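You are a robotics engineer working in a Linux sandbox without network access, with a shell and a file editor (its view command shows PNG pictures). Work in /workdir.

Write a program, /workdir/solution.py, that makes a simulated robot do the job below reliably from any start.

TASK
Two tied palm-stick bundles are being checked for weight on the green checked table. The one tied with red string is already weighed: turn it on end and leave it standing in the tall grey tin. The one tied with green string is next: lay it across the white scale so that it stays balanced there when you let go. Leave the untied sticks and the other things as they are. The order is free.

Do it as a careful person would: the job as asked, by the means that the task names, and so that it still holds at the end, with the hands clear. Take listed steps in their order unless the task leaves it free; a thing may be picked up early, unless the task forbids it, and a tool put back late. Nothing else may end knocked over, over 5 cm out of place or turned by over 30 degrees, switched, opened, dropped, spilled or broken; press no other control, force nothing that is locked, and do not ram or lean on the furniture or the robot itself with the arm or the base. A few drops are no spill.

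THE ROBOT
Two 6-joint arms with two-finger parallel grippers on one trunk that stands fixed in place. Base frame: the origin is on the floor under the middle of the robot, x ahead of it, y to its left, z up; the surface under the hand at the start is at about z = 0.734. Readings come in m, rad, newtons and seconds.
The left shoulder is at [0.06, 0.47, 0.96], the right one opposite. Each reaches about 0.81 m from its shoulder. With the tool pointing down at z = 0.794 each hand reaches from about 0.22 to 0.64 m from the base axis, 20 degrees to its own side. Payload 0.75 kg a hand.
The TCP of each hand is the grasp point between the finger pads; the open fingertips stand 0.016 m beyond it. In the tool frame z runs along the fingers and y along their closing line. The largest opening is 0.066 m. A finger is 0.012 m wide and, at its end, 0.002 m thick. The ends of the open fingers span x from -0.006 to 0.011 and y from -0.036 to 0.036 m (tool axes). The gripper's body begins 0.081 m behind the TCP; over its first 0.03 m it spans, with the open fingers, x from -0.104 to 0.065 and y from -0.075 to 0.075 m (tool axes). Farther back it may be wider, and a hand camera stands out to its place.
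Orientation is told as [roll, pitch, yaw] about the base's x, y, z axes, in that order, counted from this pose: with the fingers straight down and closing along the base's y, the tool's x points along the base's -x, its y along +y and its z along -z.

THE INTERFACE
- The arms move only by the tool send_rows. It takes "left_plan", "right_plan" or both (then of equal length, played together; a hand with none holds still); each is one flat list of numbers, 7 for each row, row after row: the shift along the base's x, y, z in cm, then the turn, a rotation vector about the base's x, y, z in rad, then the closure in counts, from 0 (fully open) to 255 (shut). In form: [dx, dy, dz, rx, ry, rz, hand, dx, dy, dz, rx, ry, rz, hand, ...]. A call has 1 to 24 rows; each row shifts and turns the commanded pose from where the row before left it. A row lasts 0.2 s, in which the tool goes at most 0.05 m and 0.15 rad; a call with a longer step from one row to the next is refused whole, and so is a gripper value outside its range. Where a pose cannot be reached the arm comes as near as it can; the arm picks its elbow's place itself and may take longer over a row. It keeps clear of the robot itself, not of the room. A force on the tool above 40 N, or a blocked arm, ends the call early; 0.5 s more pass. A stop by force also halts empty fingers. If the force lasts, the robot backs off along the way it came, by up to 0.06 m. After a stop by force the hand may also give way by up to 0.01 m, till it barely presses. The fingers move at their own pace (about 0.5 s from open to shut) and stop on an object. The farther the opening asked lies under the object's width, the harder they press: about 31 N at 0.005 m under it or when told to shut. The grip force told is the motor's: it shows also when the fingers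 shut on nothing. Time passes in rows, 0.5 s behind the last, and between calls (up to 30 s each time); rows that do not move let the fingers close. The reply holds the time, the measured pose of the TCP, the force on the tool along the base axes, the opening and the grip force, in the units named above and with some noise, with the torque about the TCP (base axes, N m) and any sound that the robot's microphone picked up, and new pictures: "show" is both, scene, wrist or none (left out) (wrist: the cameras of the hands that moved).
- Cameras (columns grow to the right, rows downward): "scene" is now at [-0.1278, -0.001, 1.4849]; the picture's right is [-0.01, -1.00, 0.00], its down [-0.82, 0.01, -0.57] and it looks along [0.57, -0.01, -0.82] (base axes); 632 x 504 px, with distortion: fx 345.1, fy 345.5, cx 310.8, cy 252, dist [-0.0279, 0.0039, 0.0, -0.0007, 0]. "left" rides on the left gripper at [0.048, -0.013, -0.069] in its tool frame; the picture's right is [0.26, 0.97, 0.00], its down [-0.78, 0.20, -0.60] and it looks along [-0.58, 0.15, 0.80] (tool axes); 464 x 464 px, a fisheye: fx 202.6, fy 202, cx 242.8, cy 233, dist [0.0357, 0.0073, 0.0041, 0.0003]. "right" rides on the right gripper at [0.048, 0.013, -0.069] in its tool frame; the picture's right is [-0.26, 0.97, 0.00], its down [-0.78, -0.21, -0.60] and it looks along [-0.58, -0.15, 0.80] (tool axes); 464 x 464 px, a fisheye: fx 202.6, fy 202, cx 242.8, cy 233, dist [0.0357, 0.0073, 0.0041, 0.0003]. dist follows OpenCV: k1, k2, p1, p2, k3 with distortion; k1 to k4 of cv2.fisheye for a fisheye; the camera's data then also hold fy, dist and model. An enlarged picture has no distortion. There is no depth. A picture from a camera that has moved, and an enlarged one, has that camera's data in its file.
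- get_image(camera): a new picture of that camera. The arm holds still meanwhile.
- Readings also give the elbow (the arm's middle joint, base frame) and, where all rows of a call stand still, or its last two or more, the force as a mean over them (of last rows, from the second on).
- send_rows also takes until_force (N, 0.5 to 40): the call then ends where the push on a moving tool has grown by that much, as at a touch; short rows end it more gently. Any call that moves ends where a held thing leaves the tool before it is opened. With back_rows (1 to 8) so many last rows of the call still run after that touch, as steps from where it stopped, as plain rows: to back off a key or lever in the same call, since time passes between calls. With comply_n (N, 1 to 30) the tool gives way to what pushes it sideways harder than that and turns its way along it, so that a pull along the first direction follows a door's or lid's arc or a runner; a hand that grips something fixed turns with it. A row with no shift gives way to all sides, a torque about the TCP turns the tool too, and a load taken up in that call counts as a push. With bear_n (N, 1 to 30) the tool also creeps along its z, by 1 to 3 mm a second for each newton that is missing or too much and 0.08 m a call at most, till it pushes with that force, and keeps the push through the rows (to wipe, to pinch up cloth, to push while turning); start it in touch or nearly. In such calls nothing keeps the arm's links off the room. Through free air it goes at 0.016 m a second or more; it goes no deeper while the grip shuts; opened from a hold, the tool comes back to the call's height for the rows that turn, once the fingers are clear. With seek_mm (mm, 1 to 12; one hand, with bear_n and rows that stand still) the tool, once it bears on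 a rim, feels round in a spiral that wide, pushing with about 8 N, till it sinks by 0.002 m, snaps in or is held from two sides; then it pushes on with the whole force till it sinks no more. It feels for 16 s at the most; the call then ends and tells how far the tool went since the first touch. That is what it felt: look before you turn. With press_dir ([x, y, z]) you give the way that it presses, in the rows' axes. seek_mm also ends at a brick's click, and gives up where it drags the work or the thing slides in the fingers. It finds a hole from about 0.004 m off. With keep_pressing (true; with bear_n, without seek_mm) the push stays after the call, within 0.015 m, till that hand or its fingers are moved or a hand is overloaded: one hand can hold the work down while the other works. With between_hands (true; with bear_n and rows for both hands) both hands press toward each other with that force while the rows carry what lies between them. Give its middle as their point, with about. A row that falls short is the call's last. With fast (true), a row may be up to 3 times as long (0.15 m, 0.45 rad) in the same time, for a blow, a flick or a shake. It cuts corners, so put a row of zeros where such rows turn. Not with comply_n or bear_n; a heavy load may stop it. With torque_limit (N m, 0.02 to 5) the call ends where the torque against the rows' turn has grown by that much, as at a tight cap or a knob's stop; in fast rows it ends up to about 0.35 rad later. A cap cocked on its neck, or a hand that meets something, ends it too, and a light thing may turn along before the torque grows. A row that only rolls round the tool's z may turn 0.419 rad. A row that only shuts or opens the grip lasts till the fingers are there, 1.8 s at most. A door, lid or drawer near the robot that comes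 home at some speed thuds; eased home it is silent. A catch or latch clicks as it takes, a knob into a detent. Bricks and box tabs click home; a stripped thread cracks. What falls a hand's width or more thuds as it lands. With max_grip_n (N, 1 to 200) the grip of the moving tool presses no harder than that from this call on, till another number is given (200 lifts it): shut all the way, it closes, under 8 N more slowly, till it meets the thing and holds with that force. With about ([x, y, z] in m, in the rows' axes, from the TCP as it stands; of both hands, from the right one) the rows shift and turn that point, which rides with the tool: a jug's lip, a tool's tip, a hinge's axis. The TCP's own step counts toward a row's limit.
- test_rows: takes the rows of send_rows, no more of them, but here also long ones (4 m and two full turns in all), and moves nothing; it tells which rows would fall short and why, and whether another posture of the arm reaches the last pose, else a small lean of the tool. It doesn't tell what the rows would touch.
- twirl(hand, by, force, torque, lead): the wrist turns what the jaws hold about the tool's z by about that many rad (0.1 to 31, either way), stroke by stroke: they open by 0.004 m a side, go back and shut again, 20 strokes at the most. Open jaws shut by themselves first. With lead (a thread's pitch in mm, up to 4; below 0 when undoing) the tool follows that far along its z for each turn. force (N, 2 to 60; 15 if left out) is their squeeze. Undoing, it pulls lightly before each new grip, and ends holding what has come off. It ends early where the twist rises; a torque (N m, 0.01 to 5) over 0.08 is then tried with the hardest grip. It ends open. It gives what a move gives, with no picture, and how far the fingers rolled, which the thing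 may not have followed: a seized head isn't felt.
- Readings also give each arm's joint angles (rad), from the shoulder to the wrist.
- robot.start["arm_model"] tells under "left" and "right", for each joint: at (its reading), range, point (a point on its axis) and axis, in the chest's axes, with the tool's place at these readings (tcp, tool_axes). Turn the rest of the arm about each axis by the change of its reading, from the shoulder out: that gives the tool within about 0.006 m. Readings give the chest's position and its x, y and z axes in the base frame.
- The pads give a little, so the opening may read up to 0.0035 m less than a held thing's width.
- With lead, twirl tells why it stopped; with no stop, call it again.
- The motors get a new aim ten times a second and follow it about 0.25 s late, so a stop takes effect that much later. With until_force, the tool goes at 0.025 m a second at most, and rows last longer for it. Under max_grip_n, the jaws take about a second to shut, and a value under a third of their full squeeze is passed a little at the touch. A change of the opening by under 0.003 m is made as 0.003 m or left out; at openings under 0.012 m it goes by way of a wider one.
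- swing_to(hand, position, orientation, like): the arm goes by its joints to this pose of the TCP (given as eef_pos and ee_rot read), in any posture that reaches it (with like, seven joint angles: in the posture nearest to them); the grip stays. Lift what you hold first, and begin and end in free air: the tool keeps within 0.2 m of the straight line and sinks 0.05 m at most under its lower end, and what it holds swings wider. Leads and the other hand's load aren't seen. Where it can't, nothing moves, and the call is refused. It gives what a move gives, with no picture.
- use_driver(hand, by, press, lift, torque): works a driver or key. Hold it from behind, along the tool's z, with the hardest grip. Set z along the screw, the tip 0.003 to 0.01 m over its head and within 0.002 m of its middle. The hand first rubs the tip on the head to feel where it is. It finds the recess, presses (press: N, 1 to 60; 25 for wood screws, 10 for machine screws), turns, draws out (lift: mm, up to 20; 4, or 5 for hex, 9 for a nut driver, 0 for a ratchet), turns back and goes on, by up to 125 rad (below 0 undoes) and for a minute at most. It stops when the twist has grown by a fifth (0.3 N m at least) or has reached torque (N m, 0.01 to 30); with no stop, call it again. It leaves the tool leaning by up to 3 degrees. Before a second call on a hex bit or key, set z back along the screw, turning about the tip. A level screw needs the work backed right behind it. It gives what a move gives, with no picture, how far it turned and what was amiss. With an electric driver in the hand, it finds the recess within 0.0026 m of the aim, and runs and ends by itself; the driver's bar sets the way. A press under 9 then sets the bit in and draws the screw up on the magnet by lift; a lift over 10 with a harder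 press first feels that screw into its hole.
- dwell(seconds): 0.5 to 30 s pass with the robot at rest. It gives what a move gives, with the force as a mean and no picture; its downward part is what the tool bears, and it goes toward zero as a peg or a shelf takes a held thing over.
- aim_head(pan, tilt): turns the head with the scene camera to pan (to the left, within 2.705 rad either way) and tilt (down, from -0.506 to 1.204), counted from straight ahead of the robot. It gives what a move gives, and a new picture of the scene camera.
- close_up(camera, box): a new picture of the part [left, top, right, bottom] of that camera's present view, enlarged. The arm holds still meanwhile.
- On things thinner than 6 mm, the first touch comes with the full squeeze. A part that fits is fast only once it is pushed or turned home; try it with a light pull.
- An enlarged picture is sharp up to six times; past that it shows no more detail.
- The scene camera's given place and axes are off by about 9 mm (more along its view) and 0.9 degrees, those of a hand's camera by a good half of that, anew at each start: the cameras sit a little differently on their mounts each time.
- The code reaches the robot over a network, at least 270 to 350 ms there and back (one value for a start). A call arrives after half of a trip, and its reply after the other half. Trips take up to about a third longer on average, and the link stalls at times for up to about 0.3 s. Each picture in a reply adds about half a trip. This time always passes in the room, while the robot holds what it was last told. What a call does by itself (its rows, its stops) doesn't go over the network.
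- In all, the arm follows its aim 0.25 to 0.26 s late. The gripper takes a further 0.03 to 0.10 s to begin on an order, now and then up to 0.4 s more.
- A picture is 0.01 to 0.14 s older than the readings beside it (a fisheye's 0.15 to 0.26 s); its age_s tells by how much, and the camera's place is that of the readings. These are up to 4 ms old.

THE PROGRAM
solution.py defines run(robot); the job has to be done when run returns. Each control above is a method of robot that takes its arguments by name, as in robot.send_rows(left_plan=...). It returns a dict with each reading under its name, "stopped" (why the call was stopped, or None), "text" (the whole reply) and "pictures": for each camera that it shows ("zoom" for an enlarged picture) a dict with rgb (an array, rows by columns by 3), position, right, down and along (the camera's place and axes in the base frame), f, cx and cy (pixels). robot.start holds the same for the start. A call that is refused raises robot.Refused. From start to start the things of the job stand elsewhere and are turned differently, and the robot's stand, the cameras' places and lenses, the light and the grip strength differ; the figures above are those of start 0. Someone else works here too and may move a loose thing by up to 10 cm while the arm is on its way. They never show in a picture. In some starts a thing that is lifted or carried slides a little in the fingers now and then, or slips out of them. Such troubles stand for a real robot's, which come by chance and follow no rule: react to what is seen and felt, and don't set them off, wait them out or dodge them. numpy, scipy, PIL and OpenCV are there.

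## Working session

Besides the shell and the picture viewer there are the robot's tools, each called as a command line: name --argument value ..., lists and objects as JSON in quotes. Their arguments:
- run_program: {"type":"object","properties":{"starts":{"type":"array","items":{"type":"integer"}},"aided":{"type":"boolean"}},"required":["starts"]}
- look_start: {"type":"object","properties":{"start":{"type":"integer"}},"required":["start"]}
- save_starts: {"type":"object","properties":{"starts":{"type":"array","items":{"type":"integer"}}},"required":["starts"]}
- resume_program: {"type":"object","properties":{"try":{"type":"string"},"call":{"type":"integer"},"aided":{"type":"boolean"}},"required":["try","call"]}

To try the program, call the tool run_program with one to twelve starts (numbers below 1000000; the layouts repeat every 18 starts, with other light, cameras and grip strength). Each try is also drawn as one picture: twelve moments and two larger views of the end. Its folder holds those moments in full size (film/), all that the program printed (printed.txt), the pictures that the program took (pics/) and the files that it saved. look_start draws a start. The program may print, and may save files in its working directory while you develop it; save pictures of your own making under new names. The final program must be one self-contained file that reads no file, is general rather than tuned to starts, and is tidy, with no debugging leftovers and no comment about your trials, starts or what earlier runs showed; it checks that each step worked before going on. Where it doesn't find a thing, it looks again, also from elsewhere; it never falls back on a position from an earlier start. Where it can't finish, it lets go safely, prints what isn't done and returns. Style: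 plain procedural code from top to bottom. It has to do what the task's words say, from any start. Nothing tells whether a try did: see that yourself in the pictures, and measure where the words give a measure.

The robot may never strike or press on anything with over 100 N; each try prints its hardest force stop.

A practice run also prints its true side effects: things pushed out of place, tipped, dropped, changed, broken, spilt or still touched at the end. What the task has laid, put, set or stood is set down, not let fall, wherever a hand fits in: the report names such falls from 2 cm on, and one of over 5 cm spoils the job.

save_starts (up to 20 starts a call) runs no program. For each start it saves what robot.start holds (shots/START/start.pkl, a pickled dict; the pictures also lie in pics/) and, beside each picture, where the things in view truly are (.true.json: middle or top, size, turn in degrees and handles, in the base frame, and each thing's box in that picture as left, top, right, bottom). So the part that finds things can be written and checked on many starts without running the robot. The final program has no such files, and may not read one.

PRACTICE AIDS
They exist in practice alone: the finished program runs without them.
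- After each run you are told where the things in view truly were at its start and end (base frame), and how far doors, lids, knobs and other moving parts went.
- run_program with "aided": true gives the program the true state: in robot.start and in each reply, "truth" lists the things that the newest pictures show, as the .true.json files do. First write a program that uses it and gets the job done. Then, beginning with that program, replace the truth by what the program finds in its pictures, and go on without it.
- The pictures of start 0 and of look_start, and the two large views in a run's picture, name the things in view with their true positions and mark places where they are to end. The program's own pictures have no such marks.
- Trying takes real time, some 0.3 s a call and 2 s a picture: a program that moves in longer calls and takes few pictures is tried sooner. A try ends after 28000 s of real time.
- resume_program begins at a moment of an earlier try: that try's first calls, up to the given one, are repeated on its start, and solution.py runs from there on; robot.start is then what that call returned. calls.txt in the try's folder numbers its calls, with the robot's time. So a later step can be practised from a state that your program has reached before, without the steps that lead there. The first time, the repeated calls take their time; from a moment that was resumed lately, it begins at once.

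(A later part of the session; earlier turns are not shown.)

View /tmp/a.png

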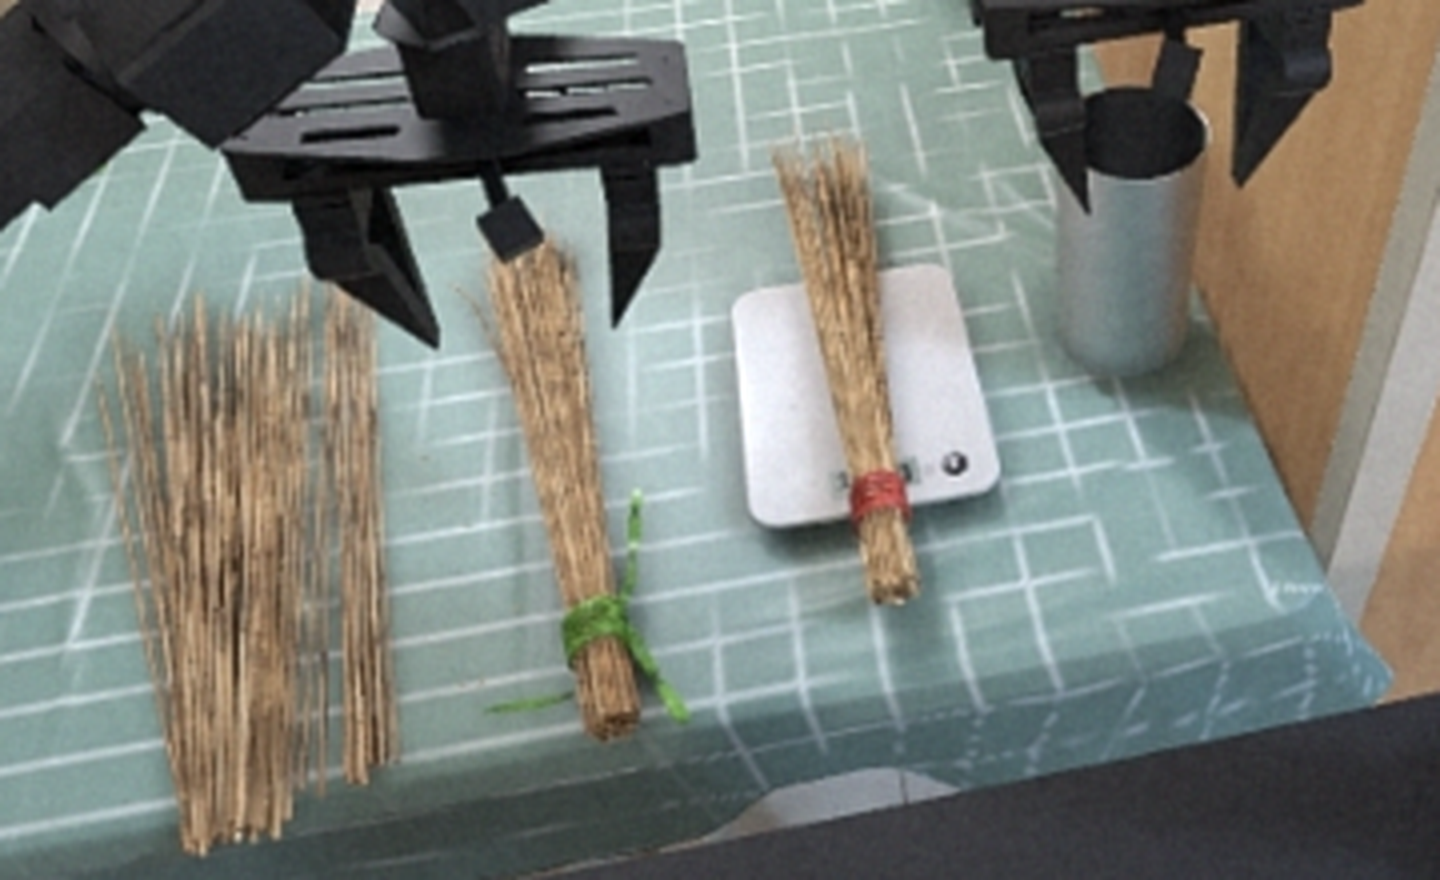

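View /tmp/b.png

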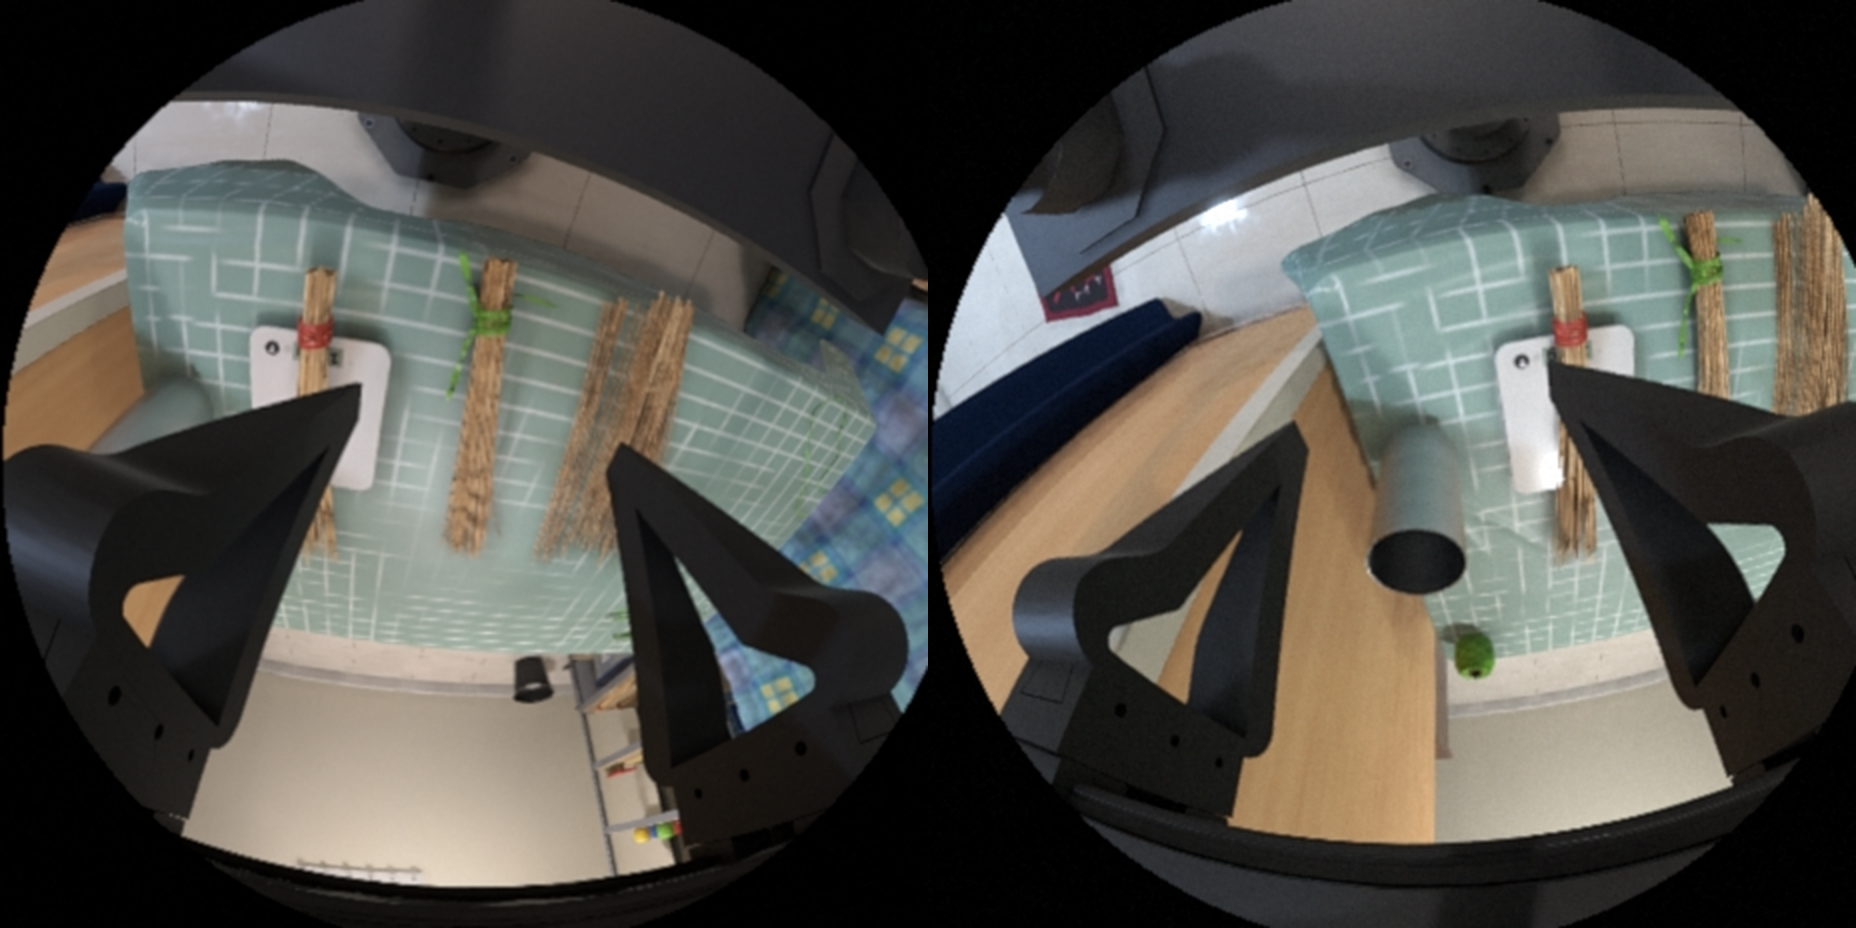

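```bash
mkdir -p /workdir/dev; cd /workdir/dev; cat > cam.py <<'E'
import numpy as np, cv2, pickle, json
def project(p, P):
    P=np.asarray(P,float); d=P-np.asarray(p['position'])
    x=d@np.asarray(p['right']); y=d@np.asarray(p['down']); z=d@np.asarray(p['along'])
    fy=p.get('fy',p['f']); k=p.get('dist')
    if p.get('model')=='fisheye':
        r=np.hypot(x,y)+1e-12; t=np.arctan2(r,z)
        td=t*(1+k[0]*t**2+k[1]*t**4+k[2]*t**6+k[3]*t**8)
        u,v=x/r*td,y/r*td
    else:
        z=np.where(z>1e-3,z,np.nan)
        u,v=x/z,y/z
        if k is not None:
            r2=u*u+v*v; g=1+k[0]*r2+k[1]*r2**2+k[4]*r2**3
            u,v=u*g+2*k[2]*u*v+k[3]*(r2+2*u*u), v*g+k[2]*(r2+2*v*v)+2*k[3]*u*v
    return np.stack([p['cx']+p['f']*u,p['cy']+fy*v],-1)
def ray(p,uv):
    uv=np.asarray(uv,float); fy=p.get('fy',p['f']); k=p.get('dist')
    u=(uv[...,0]-p['cx'])/p['f']; v=(uv[...,1]-p['cy'])/fy
    if p.get('model')=='fisheye':
        td=np.hypot(u,v)+1e-12; t=td.copy()
        for _ in range(12): t=td/(1+k[0]*t**2+k[1]*t**4+k[2]*t**6+k[3]*t**8)
        x,y,z=u/td*np.sin(t),v/td*np.sin(t),np.cos(t)
    else:
        x,y=u,v
        if k is not None:
            for _ in range(10):
                r2=x*x+y*y; g=1+k[0]*r2+k[1]*r2**2+k[4]*r2**3
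                x,y=(u-2*k[2]*x*y-k[3]*(r2+2*x*x))/g,(v-k[2]*(r2+2*y*y)-2*k[3]*x*y)/g
        z=np.ones_like(x)
    d=x[...,None]*np.asarray(p['right'])+y[...,None]*np.asarray(p['down'])+z[...,None]*np.asarray(p['along'])
    return d/np.linalg.norm(d,axis=-1,keepdims=True)
def onplane(p,uv,z):
    d=ray(p,uv); o=np.asarray(p['position']); return o+d*((z-o[2])/d[...,2])[...,None]
def ortho(p,z,x0,x1,y0,y1,res):
    xs=np.arange(x1,x0,-res); ys=np.arange(y1,y0,-res)
    X,Y=np.meshgrid(xs,ys,indexing='ij')
    uv=np.nan_to_num(project(p,np.stack([X,Y,np.full_like(X,z)],-1)),nan=-9).astype(np.float32)
    return cv2.remap(p['rgb'],uv[...,0],uv[...,1],cv2.INTER_CUBIC)
def start(s): return pickle.load(open(f'/workdir/shots/{s}/start.pkl','rb'))
def truth(s):
    T={}
    for c in ['scene','left','right']:
        for t in json.load(open(f'/workdir/shots/{s}/pics/000_{c}.true.json'))['things']: T[t['name']]=t
    return T
def loadpic(path):
    p=json.load(open(path[:-4]+'.json')); p['rgb']=cv2.imread(path)[...,::-1].copy(); return p
def grid(im,x0,x1,y0,y1,res,step=0.1):
    im=im.copy()
    for x in np.arange(np.ceil(x0/step)*step,x1,step):
        r=int(round((x1-x)/res)); cv2.line(im,(0,r),(im.shape[1],r),(255,255,0),1); cv2.putText(im,f'{x:.2f}',(2,r-2),0,0.4,(255,0,255),1)
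    for y in np.arange(np.ceil(y0/step)*step,y1,step):
        c=int(round((y1-y)/res)); cv2.line(im,(c,0),(c,im.shape[0]),(255,255,0),1); cv2.putText(im,f'{y:.2f}',(c+2,12),0,0.4,(255,0,255),1)
    return im
def save(n,im): cv2.imwrite(n,np.ascontiguousarray(im[...,::-1]))
E
python3 -c "
from cam import *
B=(0.0,1.2,-0.8,0.4,0.002)
rows=[]
for z in (0.74,0.0):
  rows.append(np.hstack([grid(ortho(start(s)['pictures'][c],z,*B),*B) for s,c in ((13,'scene'),(13,'right'),(8,'scene'))]))
save('/tmp/a.png',np.vstack(rows))
"
```

```text
(no output)
```

View /tmp/a.png

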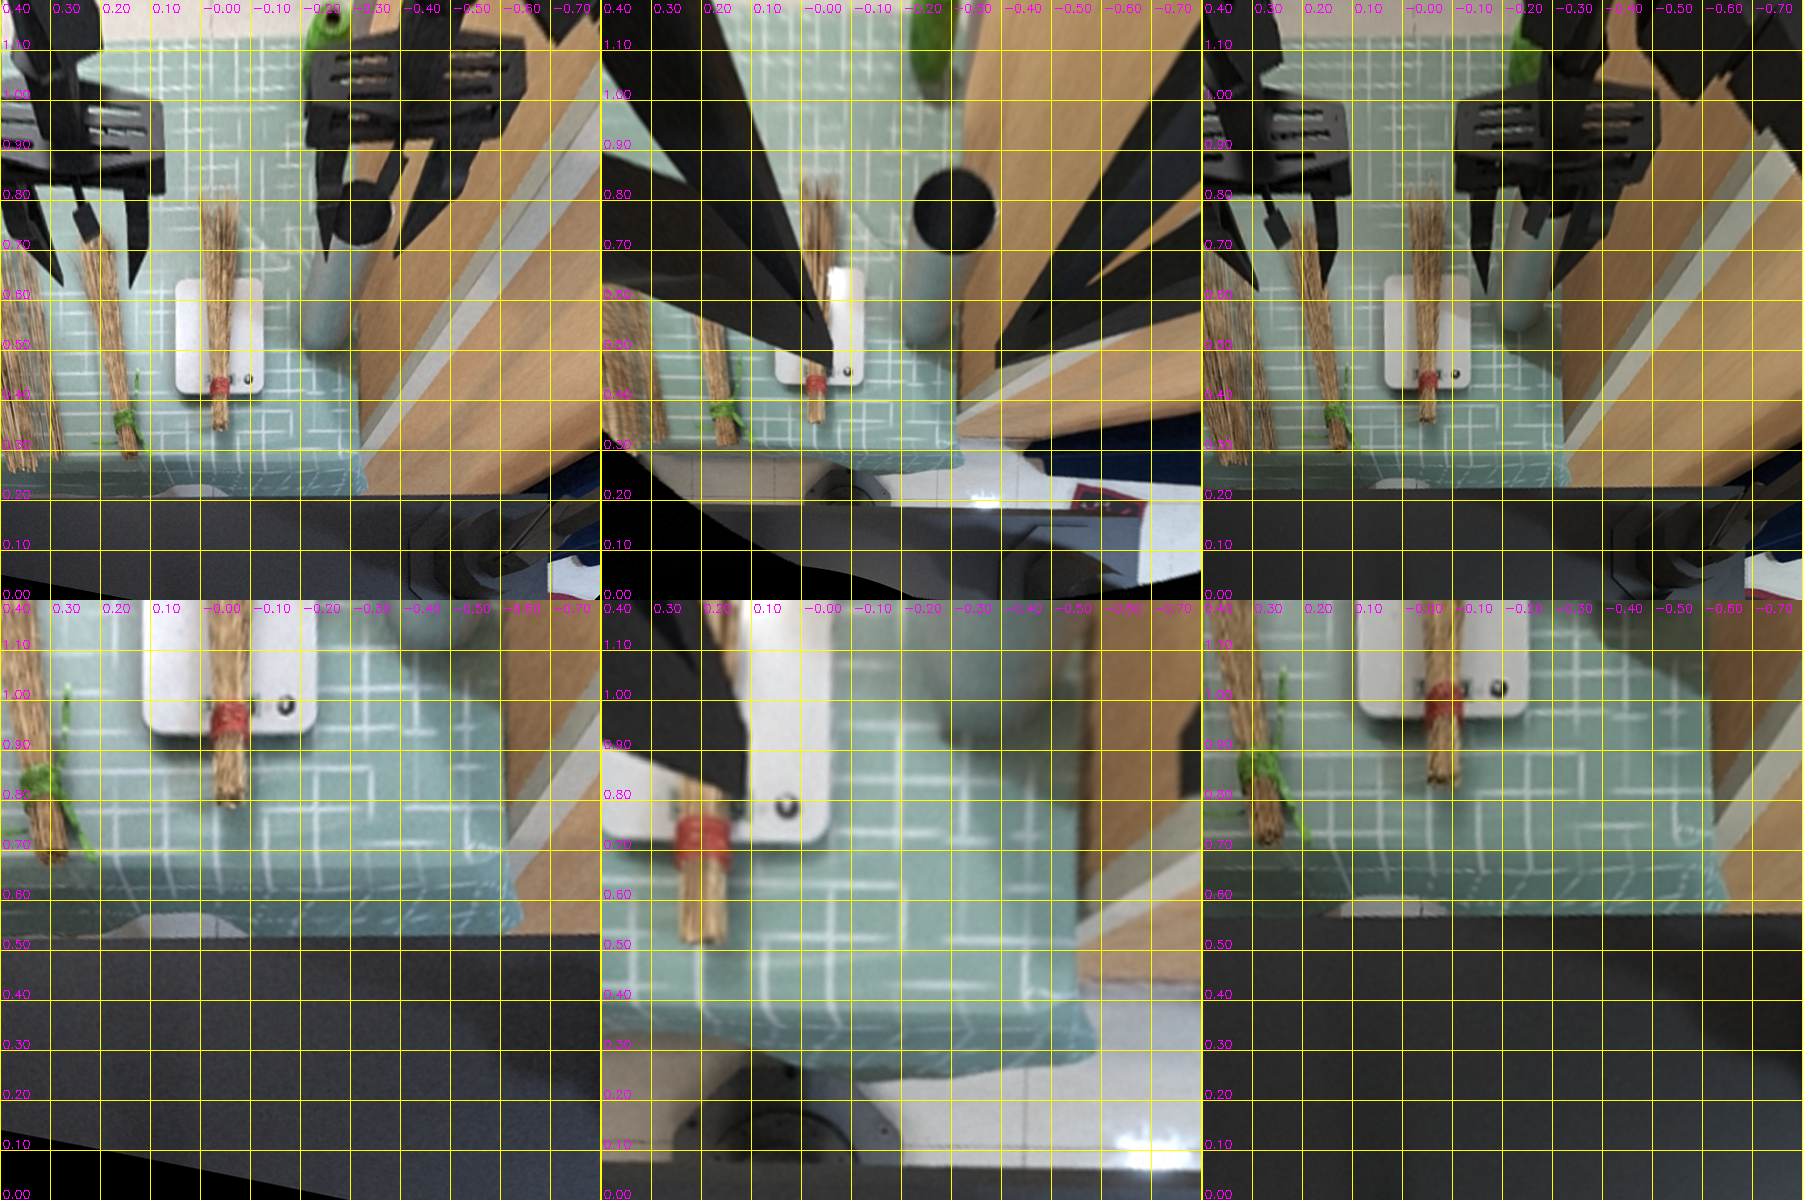

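```bash
cd /workdir/dev; python3 -c "
from cam import *
for s in range(18):
    d=start(s); print(s,d['left_joint angles'],d['right_joint angles'],d['left_ee_rot'],d['right_ee_rot'])
rows=[]
for s in (13,14,17,0,7):
  for c in ('scene','left','right'):
    p=start(s)['pictures'][c]
    az=np.radians(np.arange(0,-100,-0.06)); el=np.radians(np.arange(-15,-65,-0.6))
    A,E=np.meshgrid(az,el)
    P=p['position']+np.stack([np.cos(A)*np.cos(E),np.sin(A)*np.cos(E),np.sin(E)],-1)
    uv=np.nan_to_num(project(p,P),nan=-9).astype(np.float32)
    im=cv2.remap(p['rgb'],uv[...,0],uv[...,1],cv2.INTER_CUBIC)
    for a in range(0,100,5):
        cv2.line(im,(int(a/0.06),0),(int(a/0.06),8),(255,255,0),1); cv2.putText(im,str(a),(int(a/0.06)+2,12),0,0.35,(255,0,255),1)
    cv2.putText(im,f'{s} {c} {np.round(p[\"position\"],3)}',(5,40),0,0.5,(255,0,0),1)
    if c!='left': rows.append(im)
save('/tmp/a.png',np.vstack(rows))
"
```

```text
0 [1.065, 0.442, 0.0, 0.757, 0.0, 1.957, 1.063] [1.044, 0.204, 0.0, 1.115, 0.0, 1.833, 1.042] [0.012, 0.005, 0.0] [-0.01, 0.005, 0.002]
1 [1.052, 0.314, 0.0, 0.956, 0.0, 1.883, 1.051] [0.857, -0.024, 0.0, 1.408, 0.0, 1.768, 0.855] [0.011, 0.005, 0.0] [-0.007, 0.007, 0.0]
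2 [1.065, 0.44, 0.0, 0.761, 0.0, 1.955, 1.061] [0.86, 0.023, 0.0, 1.351, 0.002, 1.778, 0.859] [0.014, 0.007, -0.002] [-0.007, 0.007, 0.002]
3 [1.066, 0.449, 0.0, 0.745, 0.0, 1.962, 1.065] [0.86, 0.005, 0.0, 1.374, 0.002, 1.772, 0.857] [0.012, 0.005, -0.002] [-0.005, 0.007, 0.002]
4 [1.04, 0.14, 0.0, 1.204, 0.002, 1.808, 1.04] [1.049, 0.269, 0.0, 1.025, 0.003, 1.862, 1.045] [0.009, 0.007, 0.0] [-0.008, 0.007, 0.002]
5 [1.042, 0.19, 0.0, 1.136, 0.0, 1.827, 1.04] [1.042, 0.171, 0.0, 1.159, 0.0, 1.82, 1.04] [0.011, 0.005, 0.0] [-0.009, 0.003, 0.0]
6 [1.049, 0.293, 0.0, 0.99, 0.0, 1.873, 1.049] [1.045, 0.194, 0.0, 1.129, -0.002, 1.827, 1.044] [0.011, 0.007, 0.0] [-0.007, 0.001, 0.0]
7 [1.044, 0.216, 0.0, 1.101, 0.0, 1.838, 1.042] [1.042, 0.182, 0.0, 1.148, 0.0, 1.824, 1.042] [0.012, 0.005, 0.0] [-0.009, 0.003, -0.002]
8 [1.045, 0.248, 0.0, 1.052, 0.0, 1.852, 1.045] [1.044, 0.187, 0.0, 1.14, -0.002, 1.826, 1.042] [0.01, 0.005, 0.0] [-0.011, 0.001, 0.002]
9 [1.054, 0.337, 0.0, 0.922, 0.0, 1.895, 1.054] [0.667, -0.028, 0.0, 1.414, 0.0, 1.766, 0.667] [0.01, 0.005, 0.0] [-0.007, 0.007, 0.0]
10 [1.082, 0.635, 0.0, 0.415, 0.0, 2.103, 1.08] [0.866, 0.08, 0.0, 1.279, 0.003, 1.791, 0.862] [0.012, 0.006, 0.0] [-0.005, 0.007, 0.002]
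11 [1.049, 0.283, 0.0, 1.004, 0.0, 1.868, 1.047] [1.042, 0.192, 0.0, 1.134, 0.0, 1.826, 1.037] [0.011, 0.005, -0.001] [-0.009, 0.005, 0.004]
12 [1.052, 0.365, 0.0, 0.805, 0.003, 1.984, 1.051] [1.04, 0.182, 0.0, 1.147, 0.0, 1.822, 1.038] [0.01, 0.009, -0.002] [-0.009, 0.003, 0.002]
13 [1.061, 0.407, 0.0, 0.812, 0.0, 1.936, 1.059] [0.869, 0.103, 0.0, 1.255, -0.002, 1.798, 0.873] [0.011, 0.005, -0.001] [-0.01, 0.007, -0.005]
14 [1.042, 0.201, 0.0, 1.121, 0.002, 1.831, 1.04] [0.864, 0.073, 0.0, 1.288, 0.002, 1.789, 0.86] [0.009, 0.005, -0.002] [-0.003, 0.005, 0.004]
15 [1.082, 0.63, 0.0, 0.429, 0.003, 2.096, 1.079] [0.859, 0.005, 0.0, 1.374, 0.002, 1.773, 0.857] [0.01, 0.008, -0.002] [-0.007, 0.007, 0.002]
16 [1.047, 0.262, 0.0, 1.035, 0.003, 1.859, 1.045] [1.042, 0.176, 0.0, 1.155, 0.0, 1.82, 1.042] [0.011, 0.009, -0.001] [-0.009, 0.004, 0.0]
17 [1.061, 0.4, 0.0, 0.824, 0.002, 1.932, 1.059] [0.873, 0.134, 0.0, 1.211, 0.003, 1.806, 0.869] [0.011, 0.008, -0.001] [-0.005, 0.009, 0.002]
```

View /tmp/a.png

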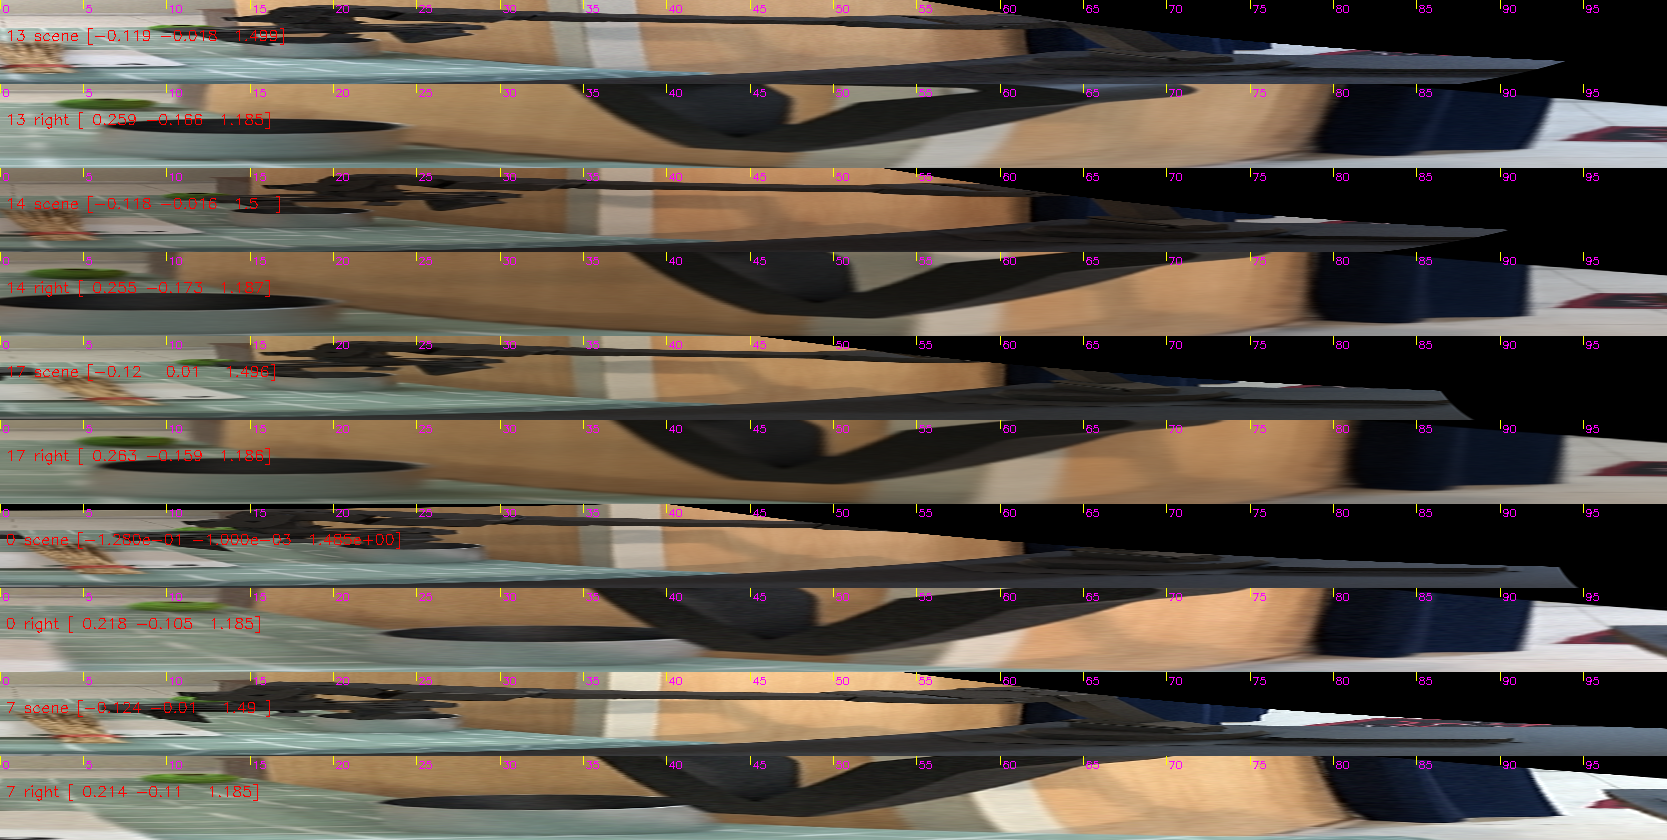

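```bash
cd /workdir/dev; cat > kin.py <<'E'
import numpy as np
from scipy.spatial.transform import Rotation as Rot
from cam import start
M=start(0)['arm_model']; CH=np.array([0,0,0.96])
R0=np.diag([-1.,1,-1])
def rot(ax,a): return Rot.from_rotvec(np.asarray(ax,float)*a).as_matrix()
def fk(h,q):
    m=M[h]; R=np.eye(3); t=np.zeros(3); pts=[];axs=[]
    for i in range(7):
        a=np.array(m['axis'][i]); p=np.array(m['point'][i])
        pts.append(R@p+t+CH); axs.append(R@a)
        if i==2: continue
        r=rot(a/np.linalg.norm(a),q[i]-m['at'][i]); t=t+R@(p-r@p); R=R@r
    return R@np.array(m['tcp'])+t+CH, R@np.array(m['tool_axes']).T, pts, axs
def ik(h,p,R,q):
    q=np.array(q,float)
    for _ in range(100):
        pp,RR,pts,axs=fk(h,q)
        e=np.r_[p-pp,0.2*Rot.from_matrix(R@RR.T).as_rotvec()]
        if np.linalg.norm(e)<1e-5: break
        J=np.array([np.r_[np.cross(a,pp-o),0.2*a] for a,o in zip(axs,pts)]).T
        dq=J.T@np.linalg.solve(J@J.T+1e-5*np.eye(6),e)
        q+=dq*min(1,0.2/np.abs(dq).max()); q[3]=max(q[3],0.035)
    return q,np.linalg.norm(e)
E
python3 -c "
from kin import *
np.set_printoptions(precision=2,suppress=True)
for h in ('left','right'):
    P=np.array(M[h]['point']); print(np.linalg.norm(P[3]-P[1]),np.linalg.norm(P[5]-P[3]),np.linalg.norm(P[5]-M[h]['tcp']))
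    for e in (0.035,0.2,0.4,0.6):
        q=np.array(M[h]['at']); q[3]=e; p,R,pts,_=fk(h,q); print(e,np.linalg.norm(pts[5]-pts[1]))
D=np.radians
for flip in (0,1):
  for tin,yaw in (((0.464,-0.268),0),((0.72,-0.24),0),((0.59,-0.316),-15),((0.664,-0.153),0)):
    print('flip',flip,tin)
    Rg=rot([1,0,0],D(15))@rot([0,1,0],D(-10))@R0@rot([0,0,1],np.pi*flip)
    q=np.array(M['right']['at']); q[6]-=np.pi*flip
    pg=np.array([0.55,-0.05,0.78])
    q,e=ik('right',pg,Rg,q); print(q,e)
    Ri=rot([0,0,1],D(yaw))@rot([0,1,0],D(-100))@R0@rot([0,0,1],np.pi*flip)
    w=Rot.from_matrix(Ri@Rg.T).as_rotvec()
    p1=pg+[-0.03,0,0.15]; p2=np.array([tin[0],-0.08,1.19])
    for s in np.linspace(0,1,13):
        q,e=ik('right',p1+(p2-p1)*s,rot(w,s)@Rg,q)
        if round(s*12)%4==0: print('  ',q,round(e,4))
    for z in (1.19,1.1,0.97):
        q,e=ik('right',np.array([*tin,z]),Ri,q); print('  ins',q,round(e,4),fk('right',q)[2][3])
"
```

```text
0.3058744350219547 0.29994554505776544 0.19971802622697832
0.035 0.6038605666320963
0.2 0.6058187008808216
0.4 0.6026686379718221
0.6 0.5934974996869768
0.3058237564349768 0.30000423330346526 0.19971354485862997
0.035 0.6038672898666486
0.2 0.6058267458254302
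0.4 0.6026781914313398
0.6 0.593508444634189
flip 0 (0.464, -0.268)
[0.68 1.11 0.   0.71 0.1  1.03 0.66] 1.8915154513732653e-07
   [0.71 0.84 0.   0.72 0.08 1.28 0.73] 0.0
   [ 0.88  0.48  0.    1.2  -0.51  0.91  1.1 ] 0.0
   [ 1.02  0.34  0.    1.41 -1.27  0.93  1.62] 0.0
   [ 1.08  0.32  0.    1.49 -1.88  1.15  1.92] 0.0
  ins [ 0.77 -0.16  0.    2.11 -2.12  0.94  2.2 ] 0.0 [ 0.07 -0.46  1.27]
  ins [ 0.77  0.    0.    2.27 -2.28  1.13  2.51] 0.0 [ 0.1  -0.43  1.26]
  ins [ 0.77  0.41  0.    2.34 -2.38  1.46  2.87] 0.0 [ 0.18 -0.35  1.21]
flip 0 (0.72, -0.24)
[0.68 1.11 0.   0.71 0.1  1.03 0.66] 1.8915154513732653e-07
   [0.71 0.84 0.   0.72 0.08 1.28 0.73] 0.0
   [ 0.76  0.76  0.    0.71 -0.38  1.04  0.86] 0.0
   [ 0.76  0.86  0.    0.52 -0.9   0.86  1.04] 0.0
   [ 0.7   0.99  0.    0.33 -1.53  0.61  1.38] 0.0286
  ins [ 0.46  0.6   0.    1.04 -2.05  0.52  2.03] 0.0 [ 0.26 -0.37  1.17]
  ins [ 0.46  0.67  0.    1.22 -2.36  0.67  2.39] 0.0 [ 0.27 -0.37  1.16]
  ins [ 0.46  0.88  0.    1.29 -2.54  0.89  2.65] 0.0 [ 0.3  -0.35  1.1 ]
flip 0 (0.59, -0.316)
[0.68 1.11 0.   0.71 0.1  1.03 0.66] 1.8915154513732653e-07
   [0.71 0.84 0.   0.72 0.08 1.28 0.73] 0.0
   [ 0.84  0.66  0.    0.89 -0.51  1.08  1.04] 0.0
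   [ 0.92  0.66  0.    0.88 -1.15  1.09  1.37] 0.0
   [ 0.91  0.81  0.    0.65 -1.71  1.16  1.53] 0.0
  ins [ 0.54  0.17  0.    1.7  -2.05  0.93  2.11] 0.0 [ 0.15 -0.41  1.25]
  ins [ 0.54  0.3   0.    1.85 -2.2   1.07  2.38] 0.0 [ 0.18 -0.39  1.23]
  ins [ 0.54  0.59  0.    1.91 -2.31  1.3   2.68] 0.0 [ 0.25 -0.36  1.18]
flip 0 (0.664, -0.153)
[0.68 1.11 0.   0.71 0.1  1.03 0.66] 1.8915154513732653e-07
   [0.71 0.84 0.   0.72 0.08 1.28 0.73] 0.0
   [ 0.78  0.68  0.    0.85 -0.41  0.99  0.91] 0.0
   [ 0.81  0.67  0.    0.85 -1.04  0.81  1.25] 0.0
   [ 0.76  0.87  0.    0.54 -1.66  0.75  1.52] 0.0
  ins [ 0.66  0.59  0.    1.05 -1.93  0.7   1.89] 0.0 [ 0.23 -0.34  1.18]
  ins [ 0.66  0.66  0.    1.23 -2.17  0.82  2.22] 0.0 [ 0.24 -0.33  1.16]
  ins [ 0.66  0.88  0.    1.3  -2.34  1.    2.49] 0.0 [ 0.27 -0.3   1.11]
flip 1 (0.464, -0.268)
[ 0.68  1.1   0.    0.71  0.1   1.03 -2.48] 1.8044158645137555e-07
   [ 0.72  0.84  0.    0.72  0.08  1.28 -2.42] 0.0
   [ 0.88  0.48  0.    1.2  -0.51  0.91 -2.04] 0.0
   [ 1.02  0.34  0.    1.41 -1.27  0.93 -1.52] 0.0
   [ 1.08  0.32  0.    1.49 -1.88  1.15 -1.22] 0.0
  ins [ 0.77 -0.16  0.    2.11 -2.12  0.94 -0.94] 0.0 [ 0.07 -0.46  1.27]
  ins [ 0.77  0.    0.    2.27 -2.28  1.13 -0.63] 0.0 [ 0.1  -0.43  1.26]
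  ins [ 0.77  0.41  0.    2.34 -2.38  1.46 -0.28] 0.0 [ 0.18 -0.35  1.21]
flip 1 (0.72, -0.24)
[ 0.68  1.1   0.    0.71  0.1   1.03 -2.48] 1.8044158645137555e-07
   [ 0.72  0.84  0.    0.72  0.08  1.28 -2.42] 0.0
   [ 0.76  0.76  0.    0.71 -0.38  1.04 -2.28] 0.0
   [ 0.76  0.85  0.    0.52 -0.9   0.86 -2.1 ] 0.0
   [ 0.7   0.99  0.    0.34 -1.54  0.61 -1.75] 0.0285
  ins [ 0.46  0.6   0.    1.04 -2.06  0.52 -1.11] 0.0 [ 0.26 -0.37  1.17]
  ins [ 0.46  0.67  0.    1.22 -2.36  0.67 -0.75] 0.0 [ 0.27 -0.37  1.16]
  ins [ 0.46  0.88  0.    1.29 -2.54  0.89 -0.49] 0.0 [ 0.3  -0.35  1.1 ]
flip 1 (0.59, -0.316)
[ 0.68  1.1   0.    0.71  0.1   1.03 -2.48] 1.8044158645137555e-07
   [ 0.72  0.84  0.    0.72  0.08  1.28 -2.42] 0.0
   [ 0.84  0.66  0.    0.89 -0.51  1.08 -2.1 ] 0.0
   [ 0.92  0.66  0.    0.88 -1.15  1.09 -1.77] 0.0
   [ 0.91  0.81  0.    0.65 -1.72  1.16 -1.61] 0.0
  ins [ 0.54  0.17  0.    1.7  -2.05  0.93 -1.03] 0.0 [ 0.15 -0.41  1.25]
  ins [ 0.54  0.3   0.    1.85 -2.2   1.07 -0.76] 0.0 [ 0.18 -0.39  1.23]
  ins [ 0.54  0.59  0.    1.91 -2.31  1.3  -0.47] 0.0 [ 0.25 -0.36  1.18]
flip 1 (0.664, -0.153)
[ 0.68  1.1   0.    0.71  0.1   1.03 -2.48] 1.8044158645137555e-07
   [ 0.72  0.84  0.    0.72  0.08  1.28 -2.42] 0.0
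   [ 0.78  0.68  0.    0.85 -0.41  0.99 -2.23] 0.0
   [ 0.81  0.67  0.    0.86 -1.04  0.81 -1.89] 0.0
   [ 0.76  0.87  0.    0.54 -1.66  0.75 -1.62] 0.0
  ins [ 0.66  0.59  0.    1.05 -1.93  0.7  -1.25] 0.0 [ 0.23 -0.34  1.18]
  ins [ 0.66  0.66  0.    1.23 -2.17  0.82 -0.92] 0.0 [ 0.24 -0.33  1.16]
  ins [ 0.66  0.88  0.    1.29 -2.34  1.   -0.65] 0.0 [ 0.27 -0.3   1.11]
```

```bash
cd /workdir/dev; cat > lib0.py <<'E'
import numpy as np, cv2, pickle
from scipy.spatial.transform import Rotation as Rot
np.set_printoptions(precision=4,suppress=True,linewidth=200)
R0=np.diag([-1.,1,-1]); D=np.radians
X,Y,Z=np.eye(3)
def rot(ax,a): return Rot.from_rotvec(np.asarray(ax,float)*a).as_matrix()
def pose(r,h): return np.array(r[h+'_eef_pos']), Rot.from_euler('xyz',r[h+'_ee_rot']).as_matrix()@R0
S={}
LOG=[]
def init(robot):
    S['r']=robot.start
    for h in ('left','right'):
        S[h]=list(pose(robot.start,h))+[0]
def note(tag,r):
    LOG.append((tag,r)); S['r']=r
def dump():
    pickle.dump(LOG,open('log.pkl','wb'))
def rows_to(h,p,R,g,step,turn):
    p0,Ra,g0=S[h]
    p=p0 if p is None else np.array(p,float); R=Ra if R is None else R; g=g0 if g is None else g
    w=Rot.from_matrix(R@Ra.T).as_rotvec(); d=p-p0
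    n=max(1,int(np.ceil(max(np.linalg.norm(d)/step,np.linalg.norm(w)/turn))))
    S[h]=[p,R,g]
    return [[*(d/n*100),*(w/n),g]]*n
def go(robot,h,p=None,R=None,g=None,step=0.04,turn=0.14,tag='',**kw):
    rows=rows_to(h,p,R,g,step,turn)
    for i in range(0,len(rows),24):
        r=robot.send_rows(**{h+'_plan':[float(v) for row in rows[i:i+24] for v in row]},**(kw if i+24>=len(rows) else {k:v for k,v in kw.items() if k!='show'}))
    note(tag,r)
    pm,Rm=pose(r,h)
    print(tag,h,'t',r['clock'],'cmd',S[h][0],'err',(pm-S[h][0])*1000,'rot',np.degrees(Rot.from_matrix(Rm@S[h][1].T).as_rotvec()).round(1),'F',r[h+'_ft_force'],'M',r[h+'_moment'],'w',r[h+'_grip_width'],r[h+'_gripper_force'],'q',r[h+'_joint angles'],r['stopped'])
    return r
def truth(r,name):
    for t in r.get('truth',[]):
        if t['name']==name: return t
def project(p, P):
    P=np.asarray(P,float); d=P-np.asarray(p['position'])
    x=d@np.asarray(p['right']); y=d@np.asarray(p['down']); z=d@np.asarray(p['along'])
    fy=p.get('fy',p['f']); k=p.get('dist')
    if p.get('model')=='fisheye':
        r=np.hypot(x,y)+1e-12; t=np.arctan2(r,z)
        td=t*(1+k[0]*t**2+k[1]*t**4+k[2]*t**6+k[3]*t**8)
        u,v=x/r*td,y/r*td
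    else:
        u,v=x/z,y/z
        if k is not None:
            r2=u*u+v*v; g=1+k[0]*r2+k[1]*r2**2+k[4]*r2**3
            u,v=u*g+2*k[2]*u*v+k[3]*(r2+2*u*u), v*g+k[2]*(r2+2*v*v)+2*k[3]*u*v
    return np.stack([p['cx']+p['f']*u,p['cy']+fy*v],-1)
def zoom(robot,cam,pic,pts,tag=''):
    uv=project(pic,pts); b=[*uv.min(0),*uv.max(0)]
    H,W=pic['rgb'].shape[:2]
    b=[int(max(0,b[0])),int(max(0,b[1])),int(min(W-1,b[2])),int(min(H-1,b[3]))]
    r=robot.close_up(camera=cam,box=b); note(tag,r); return r
def boxpts(x0,x1,y0,y1,z0,z1): return np.array([[x,y,z] for x in (x0,x1) for y in (y0,y1) for z in (z0,z1)])
E
cat > e1.py <<'E'
def run(robot):
    init(robot); st=robot.start
    print(st.keys()); print(st['truth'])
    go(robot,'left',[0.25,0.40,1.12],tag='left aside')
    go(robot,'right',[0.24,-0.30,1.15],tag='right aside')
    r=robot.aim_head(pan=0.0,tilt=0.9); note('head',r); print(r['text']); print(r.keys(), r['pictures'].keys())
    pic=r['pictures']['scene']
    r=zoom(robot,'scene',pic,boxpts(0.28,0.85,-0.35,0.45,0.74,0.93),'all'); print(r['text']); print({k:(v if k!='rgb' else v.shape) for k,v in r['pictures']['zoom'].items()})
    zoom(robot,'scene',pic,boxpts(0.3,0.55,-0.15,0.05,0.74,0.78),'red butt')
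    zoom(robot,'scene',pic,boxpts(0.55,0.85,-0.15,0.05,0.74,0.78),'red tips')
    zoom(robot,'scene',pic,boxpts(0.26,0.5,0.05,0.25,0.74,0.78),'green butt')
    zoom(robot,'scene',pic,boxpts(0.4,0.53,-0.33,-0.2,0.74,0.93),'tin')
    go(robot,'right',[0.40,-0.12,1.05],rot(Z,D(90))@R0,tag='turn1')
    Rg=rot(X,D(15))@rot(Y,D(-10))@R0@rot(Z,np.pi)
    go(robot,'right',[0.48,-0.08,0.95],Rg,tag='turn2',show='both')
    go(robot,'right',[0.535,-0.065,0.85],Rg,tag='hover',show='both')
    go(robot,'left',[0.40,0.22,0.90],rot(Z,D(-65))@rot(Y,D(-50))@R0,tag='left look',show='wrist')
    r=robot.close_up(camera='left',box=[100,100,380,380]); note('lz',r)
    go(robot,'right',tag='still'); 
    go(robot,'right',[0.548,-0.052,0.805],Rg,tag='low',show='both')
    r=robot.close_up(camera='left',box=[100,100,380,380]); note('lz',r)
    print(r['text'])
    dump()
E
cat lib0.py e1.py > ../solution.py
```

```text
(no output)
```

run_program --starts '[0]' --aided true

```text
start 0: the program ran to its end; ended at 24 s after 16 calls; force stops 0; side effects: none; picture: runs/002_start0/film.png
truly, at the start (base frame, m): red-tied stick bundle middle [0.574, -0.05, 0.775], turned -90.0 degrees; tall stick tin middle [0.464, -0.268, 0.836], turned -98.0 degrees; tied stick bundle middle [0.526, 0.175, 0.759], turned -81.0 degrees; bundle scale pan top [0.538, -0.05, 0.758], turned -90.0 degrees; raffia tail middle [0.322, 0.099, 0.749]; bundle scale tare button middle [0.434, -0.105, 0.759], slid to -0.0 (shut 0.0, open 0.002); raffia tail middle [0.328, 0.168, 0.743]; raffia tail middle [0.418, 0.113, 0.748]; bundle scale middle [0.52, -0.05, 0.749], turned -90.0 degrees
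truly, at the end (base frame, m): red-tied stick bundle middle [0.574, -0.05, 0.775], turned -90.0 degrees; tall stick tin middle [0.464, -0.268, 0.836], turned -98.0 degrees; tied stick bundle middle [0.526, 0.175, 0.759], turned -81.0 degrees; bundle scale pan top [0.538, -0.05, 0.758], turned -90.0 degrees; bundle scale middle [0.52, -0.05, 0.749], turned -90.0 degrees; bundle scale tare button middle [0.434, -0.105, 0.759], slid to -0.0 (shut 0.0, open 0.002); palm stick middle [0.503, 0.304, 0.745], turned -81.0 degrees; raffia tail middle [0.328, 0.168, 0.743]; palm stick middle [0.523, 0.294, 0.745], turned -81.0 degrees; palm stick middle [0.505, 0.302, 0.742], turned -82.0 degrees; palm stick middle [0.514, 0.298, 0.742], turned -82.0 degrees; palm stick middle [0.474, 0.345, 0.747], turned -81.0 degrees; palm stick middle [0.477, 0.358, 0.752], turned -81.0 degrees; palm stick middle [0.525, 0.287, 0.742], turned -82.0 degrees; palm stick middle [0.533, 0.303, 0.745], turned -80.0 degrees; palm stick middle [0.527, 0.315, 0.745], turned -80.0 degrees
truly, parts that move: bundle scale tare button slides from 0 (shut) to 2 (open) mm: -0 at the start, -0 to -0 on the way, -0 at the end

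left_gripper_force: 0.1
left_joint angles: [0.346, -0.48, 0.0, 1.82, 0.005, 1.813, 0.346]
left_elbow: [-0.0209, 0.499, 1.254]
right_eef_pos: [0.2419, -0.2944, 1.1515]
right_ee_rot: [-0.007, 0.007, 0.0]
right_ft_force: [7.9, 8.1, 7.6]
right_moment: [0.23, -0.36, -0.06]
right_grip_width: 0.0659
right_gripper_force: 0.0
right_joint angles: [0.768, -0.302, 0.0, 1.578, 0.0, 1.876, 0.766]
right_elbow: [0.0369, -0.4921, 1.2639]
chest position: [0.0, -0.0002, 0.9599]
chest axes: [[1.0, 0.0, 0.0], [0.0, 1.0, 0.0], [0.0, 0.0, 1.0]]
head pan, tilt: [0.0, 0.901]
dict_keys(['stopped', 'text', 'clock', 'left_eef_pos', 'left_ee_rot', 'left_ft_force', 'left_moment', 'left_grip_width', 'left_gripper_force', 'left_joint angles', 'left_elbow', 'right_eef_pos', 'right_ee_rot', 'right_ft_force', 'right_moment', 'right_grip_width', 'right_gripper_force', 'right_joint angles', 'right_elbow', 'chest position', 'chest axes', 'head pan, tilt', 'truth', 'pictures']) dict_keys(['scene'])
1.57 times; it has an f, cx and cy of its own
{'position': array([-0.1236,  0.    ,  1.49  ]), 'right': array([ 0., -1.,  0.]), 'down': array([-0.7836,  0.    , -0.6213]), 'along': array([ 0.6213,  0.    , -0.7836]), 'f': 542.2, 'cx': 356.4, 'cy': 312.7, 'age_s': 0.051, 'rgb': (504, 632, 3)}
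turn1 right t 11.5 cmd [ 0.4  -0.12  1.05] err [-1.6 -3.4  2.1] rot [ 0.   1.5 -0.7] F [-16.5, -18.5, -13.2] M [0.19, -0.37, -0.08] w 0.0659 0.0 q [0.789, 0.487, 0.0, 0.901, 0.019, 1.773, -0.766] None
turn2 right t 14.8 cmd [ 0.48 -0.08  0.95] err [-0.9 -2.9  4.8] rot [-1.4  0.9 -0.2] F [4.4, 4.2, 7.2] M [-0.37, 0.28, 0.02] w 0.0659 0.0 q [0.723, 0.595, 0.0, 1.072, 0.072, 1.199, -2.41] None
hover right t 16.5 cmd [ 0.535 -0.065  0.85 ] err [-7.1 -6.6 -2. ] rot [-2.3  1.8  0. ] F [-21.8, -15.9, 0.2] M [-0.37, 0.31, 0.08] w 0.0659 0.1 q [0.681, 0.894, 0.0, 0.88, 0.087, 1.119, -2.468] None
left look left t 19.8 cmd [0.4  0.22 0.9 ] err [-6.9  2.2  4.2] rot [ 0.2  0.8 -1. ] F [-9.4, 2.1, 1.8] M [0.27, -0.2, 0.2] w 0.0659 0.1 q [0.379, 0.098, 0.0, 2.292, 1.473, 0.569, -2.016] None
still right t 21.4 cmd [ 0.535 -0.065  0.85 ] err [-5.3 -5.2 -2.1] rot [-2.1  1.7  0. ] F [-14.1, -11.9, 1.4] M [-0.28, 0.26, 0.03] w 0.0659 0.0 q [0.679, 0.901, 0.0, 0.869, 0.089, 1.117, -2.468] None
low right t 22.7 cmd [ 0.548 -0.052  0.805] err [-5.5 -7.9 -3.2] rot [-2.1  1.7  0. ] F [-24.9, -20.1, 2.0] M [-0.12, 0.09, 0.0] w 0.0659 0.3 q [0.679, 1.049, 0.0, 0.735, 0.089, 1.105, -2.47] None
1.16 times; it has an f, cx and cy of its own
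```

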